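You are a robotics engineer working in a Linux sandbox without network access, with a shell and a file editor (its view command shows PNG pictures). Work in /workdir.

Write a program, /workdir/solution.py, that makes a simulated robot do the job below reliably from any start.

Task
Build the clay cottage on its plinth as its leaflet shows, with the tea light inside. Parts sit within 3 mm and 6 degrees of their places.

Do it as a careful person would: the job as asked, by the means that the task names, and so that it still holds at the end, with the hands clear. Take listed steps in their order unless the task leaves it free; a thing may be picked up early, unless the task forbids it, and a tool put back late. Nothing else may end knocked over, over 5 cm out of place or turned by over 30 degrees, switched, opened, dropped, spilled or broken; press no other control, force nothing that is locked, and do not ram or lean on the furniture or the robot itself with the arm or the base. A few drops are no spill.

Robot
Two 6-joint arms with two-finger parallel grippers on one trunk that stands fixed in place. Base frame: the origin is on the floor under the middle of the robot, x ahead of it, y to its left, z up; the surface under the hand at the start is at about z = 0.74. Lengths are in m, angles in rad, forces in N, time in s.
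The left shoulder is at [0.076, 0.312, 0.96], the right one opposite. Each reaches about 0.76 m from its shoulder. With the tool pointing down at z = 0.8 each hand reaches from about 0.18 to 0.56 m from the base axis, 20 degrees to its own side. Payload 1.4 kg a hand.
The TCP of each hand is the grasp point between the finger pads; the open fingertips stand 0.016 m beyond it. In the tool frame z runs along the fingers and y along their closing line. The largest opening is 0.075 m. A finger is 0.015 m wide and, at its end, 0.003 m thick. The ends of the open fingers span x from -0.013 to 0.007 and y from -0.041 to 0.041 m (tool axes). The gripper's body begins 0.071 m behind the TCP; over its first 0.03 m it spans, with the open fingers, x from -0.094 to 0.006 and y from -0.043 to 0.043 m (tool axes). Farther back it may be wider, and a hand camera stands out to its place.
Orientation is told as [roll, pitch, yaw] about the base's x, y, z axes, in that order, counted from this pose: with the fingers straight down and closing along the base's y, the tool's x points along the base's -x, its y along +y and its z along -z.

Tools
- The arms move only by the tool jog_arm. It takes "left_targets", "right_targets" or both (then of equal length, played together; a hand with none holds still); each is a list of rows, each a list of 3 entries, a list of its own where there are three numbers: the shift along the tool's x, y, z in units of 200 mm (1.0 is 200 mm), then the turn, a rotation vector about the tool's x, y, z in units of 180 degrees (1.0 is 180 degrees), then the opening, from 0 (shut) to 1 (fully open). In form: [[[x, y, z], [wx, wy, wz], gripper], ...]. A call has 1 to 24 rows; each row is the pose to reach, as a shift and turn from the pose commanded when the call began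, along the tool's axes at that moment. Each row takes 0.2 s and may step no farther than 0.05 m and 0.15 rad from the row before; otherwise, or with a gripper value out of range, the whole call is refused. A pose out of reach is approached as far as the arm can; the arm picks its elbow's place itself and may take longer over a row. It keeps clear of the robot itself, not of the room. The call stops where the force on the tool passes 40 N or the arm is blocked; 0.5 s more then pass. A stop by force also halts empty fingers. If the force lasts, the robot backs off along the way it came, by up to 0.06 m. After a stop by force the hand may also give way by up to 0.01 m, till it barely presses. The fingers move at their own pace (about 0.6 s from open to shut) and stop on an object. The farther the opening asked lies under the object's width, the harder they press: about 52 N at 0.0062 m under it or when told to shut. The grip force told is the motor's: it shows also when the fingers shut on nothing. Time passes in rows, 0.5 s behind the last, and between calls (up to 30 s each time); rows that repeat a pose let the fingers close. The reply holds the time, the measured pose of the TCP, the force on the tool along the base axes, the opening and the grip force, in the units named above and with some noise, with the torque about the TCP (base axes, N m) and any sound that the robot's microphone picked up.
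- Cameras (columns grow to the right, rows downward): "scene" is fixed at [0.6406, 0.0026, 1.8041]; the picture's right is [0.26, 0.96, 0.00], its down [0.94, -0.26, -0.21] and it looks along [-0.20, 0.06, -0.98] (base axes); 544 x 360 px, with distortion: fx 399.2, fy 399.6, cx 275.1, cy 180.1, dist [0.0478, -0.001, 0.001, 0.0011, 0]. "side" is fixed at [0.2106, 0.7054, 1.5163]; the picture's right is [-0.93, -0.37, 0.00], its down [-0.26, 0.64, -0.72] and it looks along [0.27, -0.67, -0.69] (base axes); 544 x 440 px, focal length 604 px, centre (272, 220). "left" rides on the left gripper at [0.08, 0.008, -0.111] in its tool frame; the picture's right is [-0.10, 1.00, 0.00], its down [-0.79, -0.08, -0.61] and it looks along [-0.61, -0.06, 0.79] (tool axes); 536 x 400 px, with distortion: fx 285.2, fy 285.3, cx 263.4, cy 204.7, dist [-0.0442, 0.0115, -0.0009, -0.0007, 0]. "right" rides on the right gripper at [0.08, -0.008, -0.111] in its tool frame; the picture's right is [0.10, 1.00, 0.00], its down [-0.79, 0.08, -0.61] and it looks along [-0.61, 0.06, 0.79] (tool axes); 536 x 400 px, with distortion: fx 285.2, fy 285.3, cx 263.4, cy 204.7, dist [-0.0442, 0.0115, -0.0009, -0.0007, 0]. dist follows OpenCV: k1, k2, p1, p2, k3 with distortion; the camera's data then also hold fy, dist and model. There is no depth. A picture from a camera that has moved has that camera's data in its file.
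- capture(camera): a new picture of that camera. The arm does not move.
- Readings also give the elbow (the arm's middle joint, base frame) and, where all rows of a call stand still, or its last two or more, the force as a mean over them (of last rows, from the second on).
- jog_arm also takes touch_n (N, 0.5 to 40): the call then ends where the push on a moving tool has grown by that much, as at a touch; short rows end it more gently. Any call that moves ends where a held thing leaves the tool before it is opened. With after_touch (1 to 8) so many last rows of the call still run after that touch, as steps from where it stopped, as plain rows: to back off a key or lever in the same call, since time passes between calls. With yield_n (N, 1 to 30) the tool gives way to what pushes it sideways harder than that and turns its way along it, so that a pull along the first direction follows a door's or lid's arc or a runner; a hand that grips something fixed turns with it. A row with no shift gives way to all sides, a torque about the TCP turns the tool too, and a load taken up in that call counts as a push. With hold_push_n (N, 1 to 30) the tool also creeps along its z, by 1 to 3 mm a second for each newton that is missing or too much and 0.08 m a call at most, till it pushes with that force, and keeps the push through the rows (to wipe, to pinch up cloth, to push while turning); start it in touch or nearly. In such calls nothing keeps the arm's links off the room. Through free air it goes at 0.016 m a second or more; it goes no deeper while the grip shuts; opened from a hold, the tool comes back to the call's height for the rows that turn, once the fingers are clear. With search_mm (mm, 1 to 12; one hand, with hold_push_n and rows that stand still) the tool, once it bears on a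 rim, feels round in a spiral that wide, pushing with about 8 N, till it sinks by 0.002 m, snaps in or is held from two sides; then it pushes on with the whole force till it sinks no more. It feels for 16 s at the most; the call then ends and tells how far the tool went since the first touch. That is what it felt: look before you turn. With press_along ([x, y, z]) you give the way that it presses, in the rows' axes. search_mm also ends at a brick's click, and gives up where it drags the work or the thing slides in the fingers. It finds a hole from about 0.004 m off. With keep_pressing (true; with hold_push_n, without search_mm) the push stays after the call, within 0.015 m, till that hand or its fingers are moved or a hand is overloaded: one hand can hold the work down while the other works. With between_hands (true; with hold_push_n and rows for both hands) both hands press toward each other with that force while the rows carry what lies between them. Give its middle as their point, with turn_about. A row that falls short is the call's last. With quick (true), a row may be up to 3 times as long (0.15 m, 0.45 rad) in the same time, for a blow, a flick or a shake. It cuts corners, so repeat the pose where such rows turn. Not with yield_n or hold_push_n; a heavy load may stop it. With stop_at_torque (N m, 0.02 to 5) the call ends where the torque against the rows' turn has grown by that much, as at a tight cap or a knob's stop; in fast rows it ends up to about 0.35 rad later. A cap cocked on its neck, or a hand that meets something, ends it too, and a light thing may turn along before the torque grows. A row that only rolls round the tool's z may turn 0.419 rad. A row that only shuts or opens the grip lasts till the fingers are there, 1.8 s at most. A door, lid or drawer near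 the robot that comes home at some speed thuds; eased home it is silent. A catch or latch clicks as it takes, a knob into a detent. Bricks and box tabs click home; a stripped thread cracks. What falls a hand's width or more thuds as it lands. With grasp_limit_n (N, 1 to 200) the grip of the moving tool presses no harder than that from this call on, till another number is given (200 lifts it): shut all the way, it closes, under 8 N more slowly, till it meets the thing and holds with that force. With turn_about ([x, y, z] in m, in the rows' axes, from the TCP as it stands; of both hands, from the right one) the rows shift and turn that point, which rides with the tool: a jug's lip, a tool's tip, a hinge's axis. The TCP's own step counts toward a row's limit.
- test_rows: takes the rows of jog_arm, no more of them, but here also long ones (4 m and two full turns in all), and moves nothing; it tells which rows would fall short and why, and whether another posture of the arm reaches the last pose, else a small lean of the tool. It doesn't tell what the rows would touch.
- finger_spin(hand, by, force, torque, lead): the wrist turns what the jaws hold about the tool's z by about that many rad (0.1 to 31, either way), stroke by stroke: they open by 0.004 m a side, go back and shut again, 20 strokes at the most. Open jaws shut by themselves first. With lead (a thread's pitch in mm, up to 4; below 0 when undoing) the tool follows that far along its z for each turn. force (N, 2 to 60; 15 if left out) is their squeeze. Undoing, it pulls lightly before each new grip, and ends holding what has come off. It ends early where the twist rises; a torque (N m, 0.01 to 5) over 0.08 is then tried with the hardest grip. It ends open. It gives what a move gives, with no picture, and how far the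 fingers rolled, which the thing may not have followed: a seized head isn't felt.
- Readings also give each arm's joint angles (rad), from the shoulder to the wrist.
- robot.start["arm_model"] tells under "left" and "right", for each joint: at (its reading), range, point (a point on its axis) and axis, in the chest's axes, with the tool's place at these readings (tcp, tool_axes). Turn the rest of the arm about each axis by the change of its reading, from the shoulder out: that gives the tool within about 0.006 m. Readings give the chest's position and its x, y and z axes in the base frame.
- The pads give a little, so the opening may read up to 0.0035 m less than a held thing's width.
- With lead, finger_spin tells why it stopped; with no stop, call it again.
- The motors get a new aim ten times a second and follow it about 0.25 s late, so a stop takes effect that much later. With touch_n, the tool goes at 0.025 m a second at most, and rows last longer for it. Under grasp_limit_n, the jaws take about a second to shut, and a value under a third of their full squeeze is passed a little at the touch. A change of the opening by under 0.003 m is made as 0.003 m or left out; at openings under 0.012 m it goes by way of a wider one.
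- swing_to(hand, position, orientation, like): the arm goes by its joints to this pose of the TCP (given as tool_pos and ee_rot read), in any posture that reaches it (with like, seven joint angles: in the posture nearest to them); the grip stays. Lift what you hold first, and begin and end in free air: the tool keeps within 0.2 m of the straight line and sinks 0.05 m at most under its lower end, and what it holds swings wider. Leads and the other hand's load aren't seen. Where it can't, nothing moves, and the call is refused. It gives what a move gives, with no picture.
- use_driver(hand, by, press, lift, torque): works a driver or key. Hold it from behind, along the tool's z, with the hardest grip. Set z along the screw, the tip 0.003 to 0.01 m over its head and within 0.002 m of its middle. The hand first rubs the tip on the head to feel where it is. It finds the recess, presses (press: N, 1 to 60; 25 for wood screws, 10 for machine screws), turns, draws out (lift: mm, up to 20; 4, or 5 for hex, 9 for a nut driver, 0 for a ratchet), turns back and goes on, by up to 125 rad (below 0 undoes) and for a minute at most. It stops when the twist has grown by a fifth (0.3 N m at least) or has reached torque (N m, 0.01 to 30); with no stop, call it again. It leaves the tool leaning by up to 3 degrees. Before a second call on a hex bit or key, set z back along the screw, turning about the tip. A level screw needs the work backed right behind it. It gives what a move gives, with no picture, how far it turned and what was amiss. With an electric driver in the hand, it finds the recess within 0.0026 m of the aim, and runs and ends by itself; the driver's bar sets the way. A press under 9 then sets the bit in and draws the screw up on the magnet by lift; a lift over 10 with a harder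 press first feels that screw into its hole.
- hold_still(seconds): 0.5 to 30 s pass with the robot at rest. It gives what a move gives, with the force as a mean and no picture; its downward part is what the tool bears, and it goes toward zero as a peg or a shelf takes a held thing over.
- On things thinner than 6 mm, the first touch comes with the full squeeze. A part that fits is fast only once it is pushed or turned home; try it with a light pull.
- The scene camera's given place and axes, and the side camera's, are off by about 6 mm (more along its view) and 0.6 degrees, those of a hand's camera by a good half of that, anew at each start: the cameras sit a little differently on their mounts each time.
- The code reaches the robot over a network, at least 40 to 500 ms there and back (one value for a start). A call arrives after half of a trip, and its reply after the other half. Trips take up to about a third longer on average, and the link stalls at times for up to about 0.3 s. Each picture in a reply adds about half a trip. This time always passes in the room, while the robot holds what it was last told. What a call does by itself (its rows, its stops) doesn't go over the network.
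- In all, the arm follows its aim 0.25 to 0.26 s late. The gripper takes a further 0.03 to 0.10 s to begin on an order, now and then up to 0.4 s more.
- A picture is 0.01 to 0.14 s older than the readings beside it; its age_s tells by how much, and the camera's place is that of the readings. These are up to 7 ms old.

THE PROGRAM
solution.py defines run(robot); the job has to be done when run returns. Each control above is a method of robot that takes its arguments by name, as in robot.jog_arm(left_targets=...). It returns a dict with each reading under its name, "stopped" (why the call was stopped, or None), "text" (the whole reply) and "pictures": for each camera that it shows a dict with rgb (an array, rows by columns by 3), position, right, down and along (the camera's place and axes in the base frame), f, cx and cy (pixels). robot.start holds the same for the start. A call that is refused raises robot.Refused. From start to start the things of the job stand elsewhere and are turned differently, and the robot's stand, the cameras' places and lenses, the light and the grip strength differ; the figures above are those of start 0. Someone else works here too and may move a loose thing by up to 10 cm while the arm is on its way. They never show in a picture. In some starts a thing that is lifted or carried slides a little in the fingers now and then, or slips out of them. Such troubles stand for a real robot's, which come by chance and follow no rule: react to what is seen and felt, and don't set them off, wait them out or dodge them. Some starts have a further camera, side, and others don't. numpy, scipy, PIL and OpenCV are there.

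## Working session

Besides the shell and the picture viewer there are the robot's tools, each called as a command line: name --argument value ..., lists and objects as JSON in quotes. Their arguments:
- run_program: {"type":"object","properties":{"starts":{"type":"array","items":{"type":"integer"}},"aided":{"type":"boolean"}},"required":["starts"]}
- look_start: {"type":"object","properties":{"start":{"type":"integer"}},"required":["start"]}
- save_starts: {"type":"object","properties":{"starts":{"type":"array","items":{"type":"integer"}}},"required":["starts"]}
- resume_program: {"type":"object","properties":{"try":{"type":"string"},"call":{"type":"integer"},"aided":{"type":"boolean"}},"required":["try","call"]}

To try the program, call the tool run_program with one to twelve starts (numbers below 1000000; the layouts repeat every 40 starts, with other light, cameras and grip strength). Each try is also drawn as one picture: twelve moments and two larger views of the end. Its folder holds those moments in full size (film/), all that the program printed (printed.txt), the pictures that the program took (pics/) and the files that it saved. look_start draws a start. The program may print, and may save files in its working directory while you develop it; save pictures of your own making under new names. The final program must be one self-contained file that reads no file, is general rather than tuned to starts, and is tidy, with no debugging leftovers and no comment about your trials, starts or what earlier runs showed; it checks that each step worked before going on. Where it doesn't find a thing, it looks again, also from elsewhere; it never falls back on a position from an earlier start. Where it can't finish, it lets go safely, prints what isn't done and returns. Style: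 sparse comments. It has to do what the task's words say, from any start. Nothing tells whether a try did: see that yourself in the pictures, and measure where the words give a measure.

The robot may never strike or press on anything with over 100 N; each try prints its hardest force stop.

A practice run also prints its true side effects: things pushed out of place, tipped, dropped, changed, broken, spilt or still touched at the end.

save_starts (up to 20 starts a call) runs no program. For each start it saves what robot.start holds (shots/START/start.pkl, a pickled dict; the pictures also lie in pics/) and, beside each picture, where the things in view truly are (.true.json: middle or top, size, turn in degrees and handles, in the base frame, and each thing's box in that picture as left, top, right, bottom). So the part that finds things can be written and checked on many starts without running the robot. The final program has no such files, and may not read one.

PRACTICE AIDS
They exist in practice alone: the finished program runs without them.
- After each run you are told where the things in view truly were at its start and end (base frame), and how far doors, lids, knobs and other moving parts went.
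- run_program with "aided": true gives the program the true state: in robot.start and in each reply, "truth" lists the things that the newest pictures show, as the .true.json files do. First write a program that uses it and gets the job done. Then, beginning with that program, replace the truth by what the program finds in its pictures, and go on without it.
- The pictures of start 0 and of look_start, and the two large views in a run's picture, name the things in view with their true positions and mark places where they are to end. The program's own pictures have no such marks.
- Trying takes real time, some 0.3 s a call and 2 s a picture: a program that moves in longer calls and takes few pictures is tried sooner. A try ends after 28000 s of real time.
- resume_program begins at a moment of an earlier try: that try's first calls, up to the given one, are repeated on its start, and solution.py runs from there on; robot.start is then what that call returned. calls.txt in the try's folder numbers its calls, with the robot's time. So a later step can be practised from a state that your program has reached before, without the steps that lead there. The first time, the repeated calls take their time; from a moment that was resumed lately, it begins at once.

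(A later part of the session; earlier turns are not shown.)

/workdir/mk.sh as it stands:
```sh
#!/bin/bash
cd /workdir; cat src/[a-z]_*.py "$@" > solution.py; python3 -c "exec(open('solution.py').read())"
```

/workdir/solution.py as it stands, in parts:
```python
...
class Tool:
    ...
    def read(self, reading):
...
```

```bash
cd /workdir && cat src/i_job.py
```

```text
# ---------------------------------------------------------------- the job

PECKS, TRIES = 6, 18
GROUND = Block(None, np.eye(4))
COVERS = {'tea light': 'roof', 'doorway gable': 'roof', 'window gable': 'roof', 'wall': 'roof', 'roof': 'ridge', 'ridge': 'chimney'}


def landmarks(model, T, below=np.inf):
    points = model.points[model.points[:, 2] < below]
    return app(T, points[::1 + len(points) // 16])


class Job:
    def __init__(self, robot):
        self.world = World(robot)
        self.hands, self.plinth = self.world.hands, self.world.plinth
        self.parts = [self.world[name] for name in PARTS]
        self.slides, self.attempts = 0, collections.Counter()
        self.dragged = collections.defaultdict(lambda: np.zeros(6))

    def holder(self, part):
        return next((hand for hand in self.hands if hand.held is part), None)

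    def riders(self, thing):
        return [part for part in self.parts if part.parent is thing]

    # ------------------------------------------------------------ finding

    def free_hands(self):
        return [hand for hand in self.hands if not hand.held]

    def look_at(self, points, focus, distance=0.24, steepness=50 * DEG, hands=None, **options):
        for _ in range(3):
            hand, T = viewpoint(self.world, hands or self.free_hands(), points, distance, steepness, **options)
            if hand and (norm(log(inv(hand.T) @ T)) < 1e-6 or hand.travel(T, FULL_OPENING)):
                return self.world.look(hand, focus)
            distance *= 1.15
        raise Trouble('no camera can be brought to see the place')

    def inspect(self, thing):
        """Whether a close look shows the thing where it is thought to be."""
        across, ends_alike = np.zeros(3), thing.kind == 'roof' and thing.parent is None
        for side in -1, 1, -1:
            view = self.look_at(landmarks(thing.model, thing.T), [thing, thing.parent], 0.2 + thing.model.radius / 2, ignore=[thing],
                                across=across, towards=side * ends_alike * thing.T[:3, 0])
            if view.found[thing].absent or view.found[thing].good and (not ends_alike or self.world.face(view, thing)):
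                return view.found[thing].good
            across = view.camera.T[:3, 2] * (2, 2, 0) * (not ends_alike)
        return view.found[thing].good

    def views_of_table(self):
        for hand in self.free_hands():
            hand.park()
        yield self.world.look()
        for x, y in itertools.product((0.38, 0.56), (0, 0.22, -0.22)):
            yield self.look_at(np.array([[x, y, TABLE + 0.03]]), [], 0.34, 65 * DEG)

    def locate(self, thing):
        """Makes sure where a thing is, searching the table if it isn't where it was."""
        if thing.known and self.inspect(thing):
            return
        if thing.parent:
            self.locate(thing.parent)
            if self.inspect(thing):
                return
        thing.lose()
        for view in self.views_of_table():
            if self.world.spot(view, thing) and self.inspect(thing):
                return self.world.unclutter(thing)
            thing.local = None
        raise Trouble(f'the {thing.kind} is nowhere to be seen')

    def get_bearings(self):
        """Finds everything, and lets each arm learn its errors by seeing the plinth from several postures."""
        world = self.world
        for hand in self.hands:
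            hand.park()
        world.survey()
        if not self.plinth.known:
            self.locate(self.plinth)
        for hand in self.hands:
            across = np.zeros(3)
            for distance, steepness in (0.32, 65), (0.26, 50), (0.24, 60):
                points = landmarks(self.plinth.model, self.plinth.T)
                view = self.look_at(points, [self.plinth], distance, steepness * DEG, [hand], ignore=[self.plinth], across=across)
                view.match([hand.body])
                across = view.camera.T[:3, 2] * (2, 2, 0)
            hand.park()
        for thing in world.things.values():
            if thing.parent is None and thing is not self.plinth:
                self.locate(thing)

    # ------------------------------------------------------------ planning

    def places(self, part):
        """The part's free places, each as the thing it rests on and the pose there."""
        if part.kind == 'chimney':
            return [(self.world['ridge'], ON_RIDGE)]
        twins = [other for other in self.parts if other.kind == part.kind and other is not part and other.known]
        return [(self.plinth, place) for place in PLACES[part.kind]
                if all(norm((self.plinth.T @ place - twin.T)[:3, 3]) > 0.012 for twin in twins)]

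    def seated(self, part):
        """Whether the part is at one of its places, with something to spare: the less, the harder it is to do better."""
        if part.parent is not self.plinth:
            return False
        error, middle = inv(self.world.socket(part)) @ part.local, part.model.middle * (0, 0, 1)
        allowed = min(1.9 + 0.25 * self.attempts[part] + 0.5 * bool(self.covers(part)), 3) * MM
        return norm(app(error, middle) - middle) < allowed and norm(log(error)[3:]) < 4.5 * DEG

    def covers(self, part):
        """The parts of a later step that rest on this one or shut it in."""
        return [other for other in self.riders(self.plinth) if other.kind == COVERS.get(part.kind)]

    def gables(self):
        return [part for part in self.riders(self.plinth) if 'gable' in part.kind]

    def holds(self, part):
        """A part in the hand has only the grasp that it is in."""
        hand = self.holder(part)
        return (inv(part.local)[None], np.array([hand.width]), np.zeros(1)) if hand else grasps(part.kind)

    def around(self, part):
        """The other bodies, with those that are seated taken as standing just right."""
        return [Block(body.model, self.plinth.T @ self.world.socket(body)) if body in self.parts and self.seated(body) else body
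                for body in self.world.bodies() if body is not part]

    def stand(self, part, T=None, gap=TAKE_GAP, stroke=STROKE):
        return Stand(self.hands, part.kind, part.T if T is None else T, self.around(part), gap, stroke, self.holds(part))

    def takes(self, part):
        if self.holder(part):
            return np.array([[[0 if hand.held is part else np.inf]] for hand in self.hands])
        return self.stand(part).costs()

    def direct_plan(self, part, noise=0.0):
        takes = self.takes(part)
        plans = [best_plan(self.world, takes, self.stand(part, base.T @ place, LEAVE_GAP, stroke_of(part.kind)), base, noise)
                 for base, place in self.places(part)]
        return min(plans, key=lambda plan: plan.cost)

    def clear_for(self, thing, T, margin, ignore=(), extra=()):
        """Whether a thing would stand on the table at that pose without touching anything."""
        group = [thing, *self.riders(thing)]
        crowd, sides = self.world.crowd([*group, *ignore], extra), ConvexHull(self.world.top).equations
        crowd.floor = 0
        overhang = (app(T, thing.model.verts)[:, :2] @ sides[:, :2].T + sides[:, 2]).max()
        return overhang < 0.01 and crowd.room([Block(body.model, T @ inv(thing.T) @ body.T) for body in group]) > margin - thing.model.fuzz

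    def relay_plan(self, part, reserved=()):
        """A move to a free spot on the table, best one from which the part can be taken to its place."""
        bodies = self.around(part)
        stand = functools.partial(Stand, self.hands, part.kind)
        leaves = np.min([stand(base.T @ place, bodies, LEAVE_GAP, stroke_of(part.kind)).costs().min(2) for base, place in self.places(part)], 0)
        leaves += grasps(part.kind)[2]
        rest = pose((0, 0, TABLE - part.model.verts[:, 2].min()))
        takes, holds = self.takes(part), self.holds(part)
        arriving, leaving = stand(rest, [], TAKE_GAP, holds=holds), stand(rest, [], TAKE_GAP)
        spots = []
        for x, y, yaw in self.world.rng.uniform((0.24, -0.34, -np.pi), (0.58, 0.34, np.pi), (400, 3)):
            move = pose((x, y, 0), rz(yaw))
            onward = min((leaving.costs(move).min(2) + leaves).min(), 2 * HOPELESS)
            spots.append(((takes.min(2) + arriving.costs(move).min(2) + arriving.base_costs).min() + onward + norm(part.T[:2, 3] - (x, y)), move @ rest))
        best = np.inf, None
        for cost, T in sorted(spots, key=cheapness):
            if cost < best[0] and self.clear_for(part, T, 0.03, extra=reserved):
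                plan = best_plan(self.world, takes, self.stand(part, T), GROUND)
                cost = plan.cost + min((stand(T, bodies, TAKE_GAP).costs().min(2) + leaves).min(), 2 * HOPELESS)
                best = min(best, (cost, plan), key=cheapness)
        if best[0] > 2 * HOPELESS and not (best[1] and (reserved or self.holder(part))):
            raise Trouble(f'no grasp brings the {part.kind} to its place')
        return best[1]

    def rest_plan(self, part):
        """A move that leaves a part safe for later: back in the peg board if it belongs there, else on the table."""
        board, slot = self.world['peg board'], STORE['peg board'].get(part.name)
        if slot is not None:
            target = self.stand(part, board.T @ raised(slot, -0.008 - slot[2, 3]), LEAVE_GAP)
            if (plan := best_plan(self.world, self.takes(part), target, board)).cost < HOPELESS:
                return plan
        return self.relay_plan(part)

    def effort(self, part):
        """How hard the part is to bring to its place, as a function of how its board or the plinth is moved."""
        source = self.stand(part)
        free = PLACES[part.kind] if part.kind == 'chimney' else [place for _, place in self.places(part)]
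        place = free[-part.name.endswith('2')]
        bodies = [self.plinth] + [Block(MODELS[kind], self.plinth.T @ other) for kind, other in finished_before(part.kind) if other is not place]
        target = Stand(self.hands, part.kind, self.plinth.T @ place, bodies, LEAVE_GAP, stroke_of(part.kind))
        takes, leaves = source.costs().min(2), target.costs().min(2)
        if part.parent is None:
            takes = takes.clip(max=2.5)
        elif np.isinf(takes.min()):
            takes = 1 + source.costs(pose(0.2 * (shoulder(np.sign(part.T[1, 3])) - part.T[:3, 3]) * (1, 1, 0))).min(2)

        def cost(thing, move):
            total = takes + target.costs(move).min(2) if thing is self.plinth else source.costs(move).min(2) + leaves
            return min((total + source.base_costs).min(), 2 * HOPELESS)
        return cost

    def efforts(self, thing):
        """The costs of all parts that are still to come from a board or to the plinth, as a function of its pose."""
        parts = [part for part in self.parts if part.known and not self.seated(part) and not self.holder(part)]
        efforts = [self.effort(part) for part in parts if thing in (self.plinth, part.parent)]
        return lambda T: np.array([0] + [effort(thing, T @ inv(thing.T)) for effort in efforts])

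    def bring_near(self, thing, anyway=False):
        """Slides the plinth or a board to where the arms manage its parts better, loose parts making way. Returns whether it did."""
        rng, efforts, is_plinth = self.world.rng, self.efforts(thing), thing is self.plinth
        now = efforts(thing.T)
        if now.max() < AWKWARD and not anyway:
            return False
        loose = [part for part in self.riders(None) if part.known and self.takes(part).min() < AWKWARD]
        inward = np.r_[(0.36, 0 if is_plinth else 0.3 * np.sign(thing.T[1, 3])) - thing.T[:2, 3], 0, 0, 0, 0]
        options = [(np.inf if anyway else now.sum() + now.max() - 1.5, np.zeros(6), [], [])]
        for k in range(400):
            scatter = rng.normal(0, spread(45, 30 * is_plinth) * LEVEL)
            by = scatter + inward * rng.uniform(0, 1) if k < 280 else 0.3 * scatter + min(options, key=cheapness)[1]
            way = [Block(thing.model, moved(thing.T, by * share)) for share in (1, 0.75, 0.5, 0.25)]
            clear = all(self.clear_for(thing, block.T, margin, loose) for block, margin in zip(way, (0.014, 0.01, 0.007, 0.003)))
            if clear and norm(by[:3]) > 0.03 * anyway:
                costs, blocking = efforts(way[0].T), [part for part in loose if Crowd(way, 0).room([part]) < 0.02]
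                trouble = (12 if is_plinth else 25) * norm(by[:3]) + 1.5 * abs(by[5]) + 3 * len(blocking)
                options.append((costs.sum() + costs.max() + trouble, by, way, blocking))
        for cost, by, way, blocking in sorted(options, key=cheapness)[:20]:
            if cost < options[0][0] and self.handle_for(thing, by):
                for part in blocking:
                    self.carry(part, self.relay_plan(part, way))
                return self.slide(thing, by)
        return False

    def put_back(self, board):
        """Slides a board back once its parts are in reach from there, at the latest before the last one leaves."""
        dragged = self.dragged[board]
        if norm(dragged[:3]) > 0.038 or abs(dragged[5]) > 20 * DEG:
            by = -dragged * max(1 - 0.015 / norm(dragged[:3]), 0.5)
            if len(self.riders(board)) == 1 or self.efforts(board)(moved(board.T, by)).max() < AWKWARD:
                return self.clear_for(board, moved(board.T, by), 0.003) and self.slide(board, by)

    # ------------------------------------------------------------ handling

    def see(self, hand, thing):
        found = self.world.look(hand, [thing, thing.parent]).found
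        if found[thing].absent or not (found[thing].good or found[thing.parent].good):
            raise Trouble(f'the {thing.kind} is not where it was')

    def approach(self, hand, thing, take, opening):
        """Comes down on a thing by eye, to a pose in its frame."""
        hand.reach(hand.over(thing.T @ take, STROKE), opening)
        self.see(hand, thing)
        for height in STROKE, 0.022:
            hand.lower(raised(thing.T @ take, height))
            self.see(hand, thing)

    def grasp(self, part, plan, gap=TAKE_GAP):
        hand = plan.hand
        self.approach(hand, part, plan.take, plan.width + gap)
        for _ in range(3):
            hand.lower(part.T @ plan.take, 0.008)
            self.world.look(hand, [part])
            if norm(log(inv(part.T @ plan.take) @ hand.T)[:3]) < 0.002:
                break
        hand.set_grip(0)
        if not -0.005 < hand.opening - plan.width < 0.003:
            self.release(hand, plan.width, part)
            raise Trouble(f'the fingers missed the {part.kind}')

    def release(self, hand, width, part):
        """Takes the strain off, opens as wide as there is room for, and leaves upwards."""
        crowd = Crowd([body for body in self.world.bodies() if body is not part and body.model.mats[0] not in (LAWN, WOOD)], 0)
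        gaps = [gap for gap in (0.012, 0.016, 0.022) if part is not self.plinth
                and crowd.room([block for h in (0, 0.02) for block in hand_shape(raised(hand.T, h), width + gap)]) > 0.003]
< truncated lines 275-330 >
...erve) @ (-length, 0, 0)
            way = [tool_pose(point + share * shift, azimuth, (pitch - 15 * share) * DEG) @ spot(-6, 0, -14.3) for share in (0, 0.5, 1)]
            cost = strain(hand, way[0], STROKE) + abs(swerve) - 20 * length + 20 * norm(np.cross(point - corners.mean(0), shift / length))
            if np.isfinite(cost) and itself.room(hand_shape(raised(way[0], 0.003), 0)) > 0.002 and self.clear_for(part, shifted(part.T, shift), 0.012):
                if others.room([block for T in way for block in hand_shape(T, 0)]) > 0.005:
                    options.append((cost, hand, [inv(part.T) @ T for T in way], shift))
        if not options:
            return False
        _, hand, way, shift = min(options, key=cheapness)
        self.world.other(hand).park()
        self.approach(hand, part, way[0], 0)
        hand.go(raised(part.T @ way[0], 0.006))
        hand.go(*[raised(part.T @ T, -0.005) for T in way], step=0.005)
        part.put(None, shifted(part.T, shift), spread((8, 8, 0.5), (0.1, 0.1, 10)))
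        hand.withdraw()
        self.locate(part)
        return True

    def station(self, part, plan):
        """Sets the other hand to watch the part's foot where it is to go, clear of the arm that carries it."""
        hand, leave = plan.hand, plan.base.T @ plan.leave
        poses = [raised(T, height) for T in (leave, part.T) for height in (0, 0.04, 0.08)]
        poses += [leave @ lead(part.kind, way.hover, way.side)[0] for gate in self.gates(part, plan) for way in self.ways(part, plan, gate)]
        busy = [block for T in poses for block in arm_shape(hand.s, solve_joints(hand.s, T @ plan.take), plan.width + TAKE_GAP)]
        across = (leave @ plan.take @ hand.camera.local)[:3, 2] * (1.5, 1.5, 0)
        try:
            view = self.look_at(landmarks(part.model, raised(leave, 0.008), 0.025), [self.plinth, plan.base], 0.24, 30 * DEG,
                                [self.world.other(hand)], ignore=[part], busy=busy, across=across)
        except Trouble:
            self.world.other(hand).park()
            return
        if view.found[plan.base].absent:
            raise Trouble(f'the {plan.base.kind} is not where it was')

    def pick(self, part, plan):
        hand = plan.hand
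        self.grasp(part, plan)
        offset = log(inv(hand.T) @ part.T @ plan.take) * (1, 0, 1, 0, 1, 0)
        part.put(hand.tool, exp(offset) @ inv(plan.take), spread((1, 0.3, 1), (0.6, 1.5, 0.6)))
        hand.held, hand.width = part, plan.width
        hand.withdraw()
        self.world.look(hand)

    def gates(self, part, plan):
        return [ONTO_TABLE] if plan.base is GROUND else GATES[part.kind]

    def ways(self, part, plan, gate):
        """The forms of a gate that the arm can reach, those that leave most room for the part and for the hand first."""
        leave, take, options = plan.base.T @ plan.leave, inv(part.local) if self.holder(part) else plan.take, []
        crowd = Crowd([body for body in self.around(part) if body is not plan.base], 0)
        square = rz(np.arctan2(-take[0, 1], take[1, 1]) * (part.kind in ROUND))
        for share, a, b in itertools.product((1, 0.5, 0), (1, -1) if gate.hover.tip else (1,), (1, -1) if gate.hover.lean else (1,)):
            way = eased(gate, share)._replace(side=square @ np.diag([a, b, 1]))
            poses = np.array([leave @ lead(part.kind, move, way.side)[0] for move in [way.hover] + [stage[-1] for stage in way.stages[:3]]])
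            spare = plan.hand.tool.solve(poses @ take)[1].min()
            if spare > 0.02:
                room = crowd.room([block for T in poses @ take for block in hand_shape(T, plan.width)])
                beside = crowd.room([Block(part.model, T) for T in poses])
                inward = 'gable' in part.kind and b * (inv(plan.leave) @ PLACES['tea light'][0])[1, 3] > 0
                cramped = np.exp(-room / 0.002) + 2 * np.exp(-spare / 0.06)
                options.append((cramped - 100 * min(beside, 0.003) + 0.5 * inward + 3 * (1 - share), way))
        options.sort(key=cheapness)
        return [way for cost, way in options[:2] if cost < options[0][0] + 0.3]

    def watch(self, plan, *focus):
        views = [self.world.look(hand, [self.plinth, *focus]) for hand in (self.world.other(plan.hand), plan.hand)]
        if all(view.found[plan.base].absent for view in views):
            raise Trouble(f'the {plan.base.kind} is not where it was')
        return views

    def feel_in(self, part, plan, gate, place):
        """One go at a gate, which is given up as soon as the part's leading corner is held up or strays."""
        hand = plan.hand

        def posture(move):
            offset, corner, force = lead(part.kind, move, gate.side)
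            goal = plan.base.T @ place
            return hand.pressing(goal @ offset @ inv(part.local), app(goal @ offset, corner), goal[:3, :3] @ force)

        def miss(move):
            offset, corner, _ = lead(part.kind, move, gate.side)
            return app(inv(plan.base.T @ place) @ part.T, corner) - app(offset, corner)

        hand.lower(plan.base.T @ place @ lead(part.kind, gate.hover, gate.side)[0] @ inv(part.local), 0.008)
        self.watch(plan)
        if norm(miss(gate.hover)[:2]) > 0.007:
            return
        for stage in [[gate.hover] + gate.stages[0]] + gate.stages[1:]:
            hand.follow([posture(move) for move in stage], 0.004)
            gap = miss(stage[-1])
            if gap[2] > 0.003 or norm(gap[:2]) > 0.006 and gap[2] > (gate.through + 1 - stage[-1].z) * MM:
                break
        hand.go(hand.T, step=0.008)
        part.loosen(PUSHED / 2)
        hand.tool.loosen(0.7)
        self.watch(plan)

    def insert(self, part, plan, gate):
        """Leads the held part through a gate, trying anew wherever it catches."""
        hand, aside = plan.hand, np.eye(4)
        for peck in range(PECKS):
            if not (ways := self.ways(part, plan, gate)):
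                break
            self.feel_in(part, plan, ways[peck % len(ways)], plan.leave @ aside)
            offset = inv(plan.base.T @ plan.leave) @ part.T
            heights = app(offset, sole(part.kind))[:, 2]
            if norm(offset[:2, 3]) > 0.013:
                raise Trouble(f'the {part.kind} has missed its place')
            if heights.max() > gate.through * MM:
                aside = exp(self.world.rng.normal(0, spread(0.6, 0.4) * LEVEL) * (peck > 0))
            elif abs(offset[1, 3]) > gate.play * MM:
                aside = aside @ pose((0, -0.7 * offset[1, 3], 0))
            else:
                return
            hand.go(raised(hand.T, max((gate.hover.z + 2) * MM - heights.min(), 0)), step=0.008)
        if ways:
            hand.go(plan.base.T @ plan.leave @ pose((0, 0, stroke_of(part.kind))) @ inv(part.local), step=0.008)
        raise Trouble(f'the {part.kind} does not go into its place')

    def place(self, part, plan):
        """Brings the held part to a pose on a base, lets go, and sees that it stays there."""
        hand, base, gates = plan.hand, plan.base, self.gates(part, plan)
        entry = plan.leave @ spot(0, 0, gates[0].hover.z + 11)
        expected = base.T @ entry
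        hand.reach(hand.over(expected @ inv(part.local), 0.006))
        watched = self.watch(plan, base)[0].found
        if not (watched[base].good or watched[part].good):
            self.station(part, plan)
        if norm((base.T @ entry - expected)[:2, 3]) > 0.01:
            hand.reach(hand.over(base.T @ entry @ inv(part.local), 0.006))
        hand.lower(base.T @ entry @ inv(part.local))
        self.watch(plan)
        if Crowd(self.around(part)).room(hand_shape(base.T @ plan.leave @ inv(part.local), hand.opening)) < -0.001:
            raise Trouble(f'the {part.kind} sits badly in the fingers')
        for gate in gates:
            self.insert(part, plan, gate)
        part.hand_to(None if base is GROUND else base.root, spread(0.7, 1))
        self.attempts[part] += part.parent is self.plinth
        if part.parent and part.kind not in ('roof', 'ridge'):
            self.world.seat(part)
        hand.held = None
        self.release(hand, hand.width, part)
        if not any(view.found[part].good for view in self.watch(plan, part, *self.gables())):
            self.locate(part)

    def straighten(self, part, noise):
        """Pinches a part that leans or has slid in its place and sets it right. Returns whether it was such a part, and in reach."""
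        socket = self.world.socket(part)
        off = (inv(socket) @ part.local)[:3, 3]
        if part.kind in ('tea light', 'chimney') or abs(off[2]) > 0.002 or norm(off) > (0.003 if part.kind in PLATES else 0.005):
            return False
        target = self.stand(part, self.plinth.T @ socket, LEAVE_GAP)
        total = self.takes(part) + target.costs() + target.base_costs[:, None] + self.world.rng.uniform(0, noise, target.closeness.shape)
        h, g, k = np.unravel_index(total.argmin(), total.shape)
        if np.isinf(total[h, g, k]):
            return False
        hand, plan = self.hands[h], Plan(total[h, g, k], self.hands[h], target.widths[g], target.turns[k] @ target.G[g], None, None)
        self.grasp(part, plan)
        right, in_hand = self.plinth.T @ socket, inv(hand.T) @ part.T
        force = np.array([0, 0, -1.5])
        for _ in range(4):
            hand.follow([hand.pressing(right @ inv(in_hand), right[:3, 3], force)], 0.004)
            short = (right - hand.T @ in_hand)[:3, 3] * (1, 1, 0)
            if part.kind not in ('roof', 'ridge') or norm(short) < 0.0008:
                break
            force += 250 * short
        self.world.seat(part)
        part.loosen(spread(1, 0.5) * (part.kind in ('roof', 'ridge')))
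        self.attempts[part] += 1
        self.release(hand, plan.width, part)
        self.locate(part)
        return True

    def carry(self, part, plan):
        self.station(part, plan)
        if not self.holder(part):
            self.pick(part, plan)
        self.place(part, plan)

    # ------------------------------------------------------------ the whole

    def advance(self, part, noise):
        """Takes the next step that brings a part to its place."""
        if part.parent is self.plinth:
            self.locate(part)
            if self.seated(part) or part.parent is self.plinth and self.straighten(part, noise):
                return
            if self.covers(part):
                while self.covers(part):
                    part = self.covers(part)[0]
                return self.carry(part, self.rest_plan(part))
        if len(self.riders(self.plinth)) < 2 and not self.holder(part) and self.slides < 3 and self.bring_near(self.plinth):
            self.slides += 1
            return
        board = next((self.world[name] for name in STORE if part.parent is self.world[name]), None)
        if board and self.put_back(board):
            return
        plan = self.direct_plan(part, noise)
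        if board and plan.cost > AWKWARD + noise and self.bring_near(board):
            return
        if plan.cost > HOPELESS + noise:
            if np.isinf(self.takes(part).min()) and self.fetch(part):
                return
            if not self.holder(part) and (part.parent or noise > 1) and self.bring_near(self.plinth, noise > 1):
                return
            plan = self.relay_plan(part)
        self.carry(part, plan)

    def next_part(self):
        """Of the first step that isn't finished, the part in the hand or else the nearest."""
        for step in STEPS:
            if parts := [self.world[name] for name in step if not self.seated(self.world[name])]:
                return min(parts, key=lambda part: (not self.holder(part), part.T[0, 3] if part.known else 0))

    def recover(self, part):
        for hand in self.hands:
            if self.world.crowd([hand.held]).room(hand_shape(hand.T, hand.opening)) < 0.02:
                hand.withdraw()
        for hand in self.free_hands():
            hand.park()
        for thing in self.plinth, *(gable for gable in self.gables() if not self.covers(gable)):
            self.locate(thing)
        if not self.holder(part):
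            self.locate(part)

    def review(self):
        """Looks at the cottage from all round, and searches for any part that doesn't show where it should."""
        riders, views = self.riders(self.plinth), []
        outside = [part for part in riders if part.kind not in ('tea light', 'wall') or not self.covers(part)]
        for angle in 45, 135, 225, 315:
            points = app(self.plinth.T, np.array([[0, 12, 40], [60, 0, 20], [-60, 0, 20]]) * MM)
            views.append(self.look_at(points, [self.plinth, *outside], 0.27, 40 * DEG, ignore=riders, towards=self.plinth.T[:3, :3] @ rz(angle * DEG)[0]))
        for part in outside:
            if any(view.found[part].absent for view in views) and not any(view.found[part].good for view in views):
                self.locate(part)

    def build(self):
        tries, troubles = collections.Counter(), collections.Counter()
        troubled, reviewed = False, set()
        while (part := self.next_part()) or None not in reviewed:
            tries[part] += not troubled
            if tries[part] + troubles[part] > TRIES:
                return
            stage, held = part and part.kind, next((hand.held for hand in self.hands if hand.held), None)
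            try:
                if troubled or part and not part.known:
                    self.recover(part or self.plinth)
                    troubled = False
                elif held and (held is not part or troubles[part] % 2 == 0):
                    self.carry(held, self.rest_plan(held))
                elif stage in {None, *COVERS.values()} - reviewed and not held:
                    self.review()
                    reviewed.add(stage)
                else:
                    reviewed.discard(None)
                    self.advance(part, 0.4 * troubles[part])
            except Trouble as trouble:
                print(f'Trying again: {trouble}.')
                troubles[part] += 1
                troubled = True

    def finish(self):
        """Sets down whatever is still held, takes the hands away and reports."""
        for planner, hand in itertools.product((self.rest_plan, self.relay_plan, self.relay_plan), self.hands):
            with contextlib.suppress(Trouble):
                if hand.held:
                    self.carry(hand.held, planner(hand.held))
                hand.park()
        missing = [part.name for part in self.parts if not self.seated(part)]
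        print('Not in place: ' + ', '.join(missing) + '.' if missing else 'The cottage is built.')


def run(robot):
    job = Job(robot)
    for _ in range(3):
        try:
            job.get_bearings()
        except Trouble as trouble:
            print(f'Looking again: {trouble}.')
        else:
            job.build()
            break
    job.finish()
```

```bash
cd /workdir && ./mk.sh dev_live.py && python -c "import ast;ast.parse(open('solution.py').read())" && cat dev_live.py && cat chk.py && cat summ.py
```

```text
import pickle,time,traceback
np.set_printoptions(precision=1,suppress=True,linewidth=250)
_F=[None];_S=[];_N=[3];_T=[0];_TR=[None];_J=[None]
def say(*a):
    if _F[0] is None: _F[0]=open('log.txt','w')
    print('%4.0f'%_T[0],*a,file=_F[0],flush=True)
def mmdeg(T): return '[%s]'%' '.join('%.1f'%v for v in log(T)*[1e3,1e3,1e3,57.3,57.3,57.3])
SHORT={'slotted board':'SB','peg board':'PB','plinth':'PL','tea light':'tea','doorway gable':'gD','window gable':'gW','wall 1':'w1','wall 2':'w2','roof 1':'r1','roof 2':'r2','round tree':'rnd','chimney':'chi','poplar':'pop','fence':'fen','ridge':'rid'}
def sn(b): return SHORT.get(b.name,b.name)
def near_place(w,p):
    pl=[w.plinth.T@a@S for a in PLACES[p.kind] for S in symmetry(p.kind)]
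    E=min((inv(T)@p.T for T in pl),key=lambda E:norm(log(E)*[30,30,10,1,1,1]))
    return E
class _R:
    def __init__(s,r): s.r=r;s.start=r.start;s.Refused=r.Refused
    def capture(s,**k):
        r=s.r.capture(**k);_N[0]+=1;_TR[0]=r.get('truth');return r
    def __getattr__(s,n):
        def f(**k):
            try: r=getattr(s.r,n)(**k)
            except s.Refused as e: say('REFUSED',str(e)[:200]);raise
            _T[0]=r.get('t',_T[0]);s.last=r
            if r.get('stopped') or any(x in r['text'] for x in('reach','left the','slip','sound','heard','thud','click','crack')): say('TEXT',r.get('stopped'),[l for l in r['text'].splitlines() if not l.startswith(('left_','right_','chest','t:'))])
            return r
        return f
def _state(w):
    nm=lambda o:None if o is None else o.name if isinstance(o,Frame) else 'tool%d'%o.s
    return dict(P=np.float32(w.filter.P),frames={o.name+str(k):(nm(o.parent),o.local) for k,o in enumerate(w.filter.owners) if isinstance(o,Frame)},
      tools=[{k:v for k,v in vars(h.tool).items() if k!='filter'} for h in w.hands],hands=[(h.opening,nm(h.held),getattr(h.camera,'cloth',None)) for h in w.hands],top=w.top)
_look=World.look
def look(w,hand=None,focus=()):
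    st=_state(w);t0=time.process_time();before={b:(b.parent,b.local) for b in w.things.values() if b.known};v=_look(w,hand,focus)
    _S.append(dict(n=_N[0],side=hand.side if hand else 'scene',before=st,after={k:x for k,x in _state(w).items() if k!='P'},truth=_TR[0],focus=[getattr(b,'name',None) for b in focus]))
    j=_J[0];focus=[b for b in v.found if b is j.focus or b is j.focus.parent or b is w.plinth or (not v.found[b].good and v.found[b].edges>=100)]
    out=['%s:%d/%.2f/%.2f'%(sn(b),v.found[b].edges,v.found[b].fit,v.found[b].fill) for b in focus]
    for b,(par,loc) in before.items():
        d=log(inv(loc)@b.local)
        if norm(d[:3])>0.0015 or norm(d[3:])>0.035: out.append('MOVED %s%s'%(sn(b),mmdeg(inv(loc)@b.local)))
    p=j.focus;e=''
    if p.known and p.name in PARTS and w.plinth.known and norm(near_place(w,p)[:3,3])<0.1: e='at'+mmdeg(near_place(w,p))
    elif p.known and j.plan and not j.plan.hand.held and hand is j.plan.hand: e='to'+mmdeg(inv(p.T@j.plan.take)@hand.T)
    f='lag%s'%(difference(hand.read_pose(),hand.order)[:3]*1e3) if j.plan and hand is j.plan.hand else ''
    say('  #%d'%_N[0],hand.side[0].upper() if hand else 'S',e,f,*out)
    return v
World.look=look
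def _wrap(name,before=None,after=None):
    g=getattr(Job,name)
    def h(j,*a,**k):
        if before: before(j,*a)
        try: r=g(j,*a,**k)
        except Trouble as t:
            if not hasattr(t,'said'): t.said=1;say('TROUBLE in',name,t)
            raise
        if after: after(j,r,*a)
        return r
    setattr(Job,name,h)
def _pit(T): return round(np.arcsin(-T[2,0])*57.3)
def _grasp(j,p,plan,*a):
    j.focus,j.plan=p,plan;say('GRASP',p.name,plan.hand.side,'cost %.1f pitch %d'%(plan.cost,_pit(p.T@plan.take)),(p.T[:3,3]*1e3).round(),'take',(plan.take[:3,3]*1e3).round())
def _loc(j,t): j.focus,j.plan=t,None;say('LOCATE',t.name,t.known)
_wrap('grasp',_grasp,lambda j,r,p,plan,*a:say('  gripped %.1f of %.1f'%(plan.hand.opening*1e3,plan.width*1e3)))
_wrap('locate',_loc,lambda j,r,t:say('  found',t.name,(t.T[:3,3]*1e3).round(),round(heading(t.T)*57.3)))
_wrap('place',lambda j,p,plan:(setattr(j,'focus',p),setattr(j,'plan',plan),say('PLACE',p.name,'in hand',mmdeg(plan.take@p.local),'pitch',_pit(plan.base.T@plan.leave@plan.take))),lambda j,r,p,plan:say('DONE',p.name,mmdeg(near_place(j.world,p)),j.seated(p)))
_wrap('slide',lambda j,t,by:say('SLIDE',t.name,(t.T[:2,3]*1e3).round(),round(heading(t.T)*57.3),'by',(by[:2]*1e3).round(),round(by[5]*57.3)))
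_wrap('fetch',lambda j,p:(setattr(j,'focus',p),say('FETCH',p.name,(p.T[:3,3]*1e3).round())))
_wrap('station',lambda j,p,plan:(setattr(j,'focus',p),setattr(j,'plan',None)))
_wrap('rest_plan',lambda j,p,*a:say('REST',p.name))
_wrap('relay_plan',lambda j,p,*a:say('RELAY',p.name))
_sg=Hand.set_grip;_go=Hand.go
def set_grip(h,o):
    j=_J[0];p=j.focus;T0=h.T;R=(p.T[:3,:3] if p.known else np.eye(3)).T;mid=[]
    def go(h,*a,**k): r=_go(h,*a,**k);mid.append(h.T);return r
    Hand.go=go
    try: _sg(h,o)
    finally: Hand.go=_go
    say('  SHUT' if o==0 else '  OPEN',sn(p),R@(mid[0]-T0)[:3,3]*1e3,R@(h.T-mid[0])[:3,3]*1e3)
Hand.set_grip=set_grip
_dr=Job.drag
def drag(j,h,t,by):
    _p=Hand.pressing;tr=[];T0=t.T
    def pr(h,T,p,f): tr.append('%.0f/%.1f/z%.1f'%(norm((t.T-T0)[:2,3])*1e3,norm(f[:2]),(h.T-T)[2,3]*1e3));return _p(h,T,p,f)
    Hand.pressing=pr
    try: _dr(j,h,t,by)
    finally: Hand.pressing=_p;say('  DRAG',*tr)
Job.drag=drag
_wrap('insert',lambda j,p,plan,g:(say('INSERT',p.name,g.hover.z),setattr(j,'n0',_N[0])),lambda j,r,p,plan,g:say('IN',sn(p),g.hover.z,(_N[0]-j.n0)//4))
_wrap('straighten',lambda j,p,n:(setattr(j,'focus',p),setattr(j,'plan',None),say('STRAIGHTEN',p.name,mmdeg(near_place(j.world,p)))),lambda j,r,p,n:say('  straightened',r,mmdeg(near_place(j.world,p))))
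_wrap('review',lambda j:(setattr(j,'plan',None),say('REVIEW')),lambda j,r:[say('  final',p.name,mmdeg(near_place(j.world,p))) for p in j.parts if p.known])
def _corner(j):
    p,plan,g,place,side=j.feel;E=inv(plan.base.T@plan.leave)@p.T;c=lead(p.kind,g.hover,side)[1];d=side.T@(app(E,c)-c)*1e3;r=side.T@log(E)[3:]*57.3*np.linalg.det(side)
    return '(%.1f %.1f %.1f t%.1f l%.1f)'%(*d,r[1],-r[0])
_fi=Job.feel_in
def feel_in(j,p,plan,g,place):
    sides=g.side;j.feel=(p,plan,g,place,sides);j.trail=[];P0=j.plinth.T
    try: _fi(j,p,plan,g,place)
    finally: say('  FEEL',sn(p),'%d/%d/%g'%(np.arctan2(sides[1,0],sides[0,0])*57.3,np.linalg.det(sides).round(),g.hover.tip+g.hover.lean),*j.trail,'seen',_corner(j) if p.known else '','pl %.1f'%(norm((j.plinth.T-P0)[:2,3])*1e3));j.feel=None
Job.feel_in=feel_in;Job.feel=None
_fo=Hand.follow
def follow(h,postures,step):
    j=_J[0];log_=j.feel and step==0.004
    if log_ and not j.trail: j.trail.append(_corner(j))
    r=_fo(h,postures,step)
    if log_: j.trail.append(_corner(j))
    return r
Hand.follow=follow
_wrap('advance');_wrap('recover')
_init=Job.__init__
def init(j,robot): _init(j,robot);_J[0]=j;j.focus,j.plan=j.plinth,None
Job.__init__=init
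_run=run
def run(robot):
    t0=time.time()
    try: _run(_R(robot))
    except Exception: say(traceback.format_exc());print(traceback.format_exc()[-300:])
    j=_J[0];say('END real %.0f cpu %.0f'%(time.time()-t0,time.process_time()),[p.name for p in j.parts if not j.seated(p)])
    pickle.dump(_S,open('log.pkl','wb'))
# chk.py RUNS : true end errors (aided logs)
exec(open('/workdir/errs.py').read().split("if __name__")[0])
for d in sorted(sum([glob.glob('/workdir/runs/'+a+'*') for a in sys.argv[1:]],[])):
    S=pickle.load(open(d+'/log.pkl','rb'));last={}
    for e in S[-8:]:
        names={x['name'] for x in e['truth'] or []}
        for n in names:
            l=[x for x in e['truth'] if x['name']==n]
            if len(l)>=len(last.get(n,[])): last[n]=l
    pl=last['cottage plinth'][0];out=[]
    for kind in PLACES:
        V=MODELS[kind].verts;m=(V.min(0)+V.max(0))/2
        for t in last.get(TN.get(kind,kind),[]):
            c=rz(pl['yaw']*DEG).T@(np.array(t['centre'])-pl['centre'])+(0,0,-0.007)
            def mid(P): W=app(P,V);return (W.min(0)+W.max(0))/2
            g=min((c-app(P,m) for P in PLACES[kind]),key=norm)*1e3
            out.append('%s %.1f/%d'%(kind[:3],norm(g) if kind!='roof' else g[1],t['tilt']))
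    print(d[-11:],' '.join(out))
import sys,re,glob
for d in sorted(glob.glob('/workdir/runs/%s*'%sys.argv[1])):
    out=[];first=None;last=0
    for l in open(d+'/log.txt'):
        w=l.split()
        if len(w)<2: continue
        m=re.search(r'#(\d+)',l)
        if m: last=int(m.group(1))
        if w[1]=='IN': out.append('%s%s'%(w[2],'' if w[4]=='1' else ':'+w[4]))
        elif w[1]=='DONE' and w[-1]!='True': out.append('~')
        elif w[1]=='TROUBLE': out.append('[#%d %s]'%(last,' '.join(w[4:])[4:34]))
        elif w[1] in('SLIDE','FETCH','RELAY','REST','STRAIGHTEN','REFUSED'): out.append(w[1]+'#%d'%last)
        elif w[1]=='TEXT' and w[2]!='None': out.append('STOP#%d'%last)
        elif w[1]=='END': out.append(l.strip())
        elif 'Traceback' in l: out.append('CRASH')
    print(d.split('/')[-1],' '.join(out))
```

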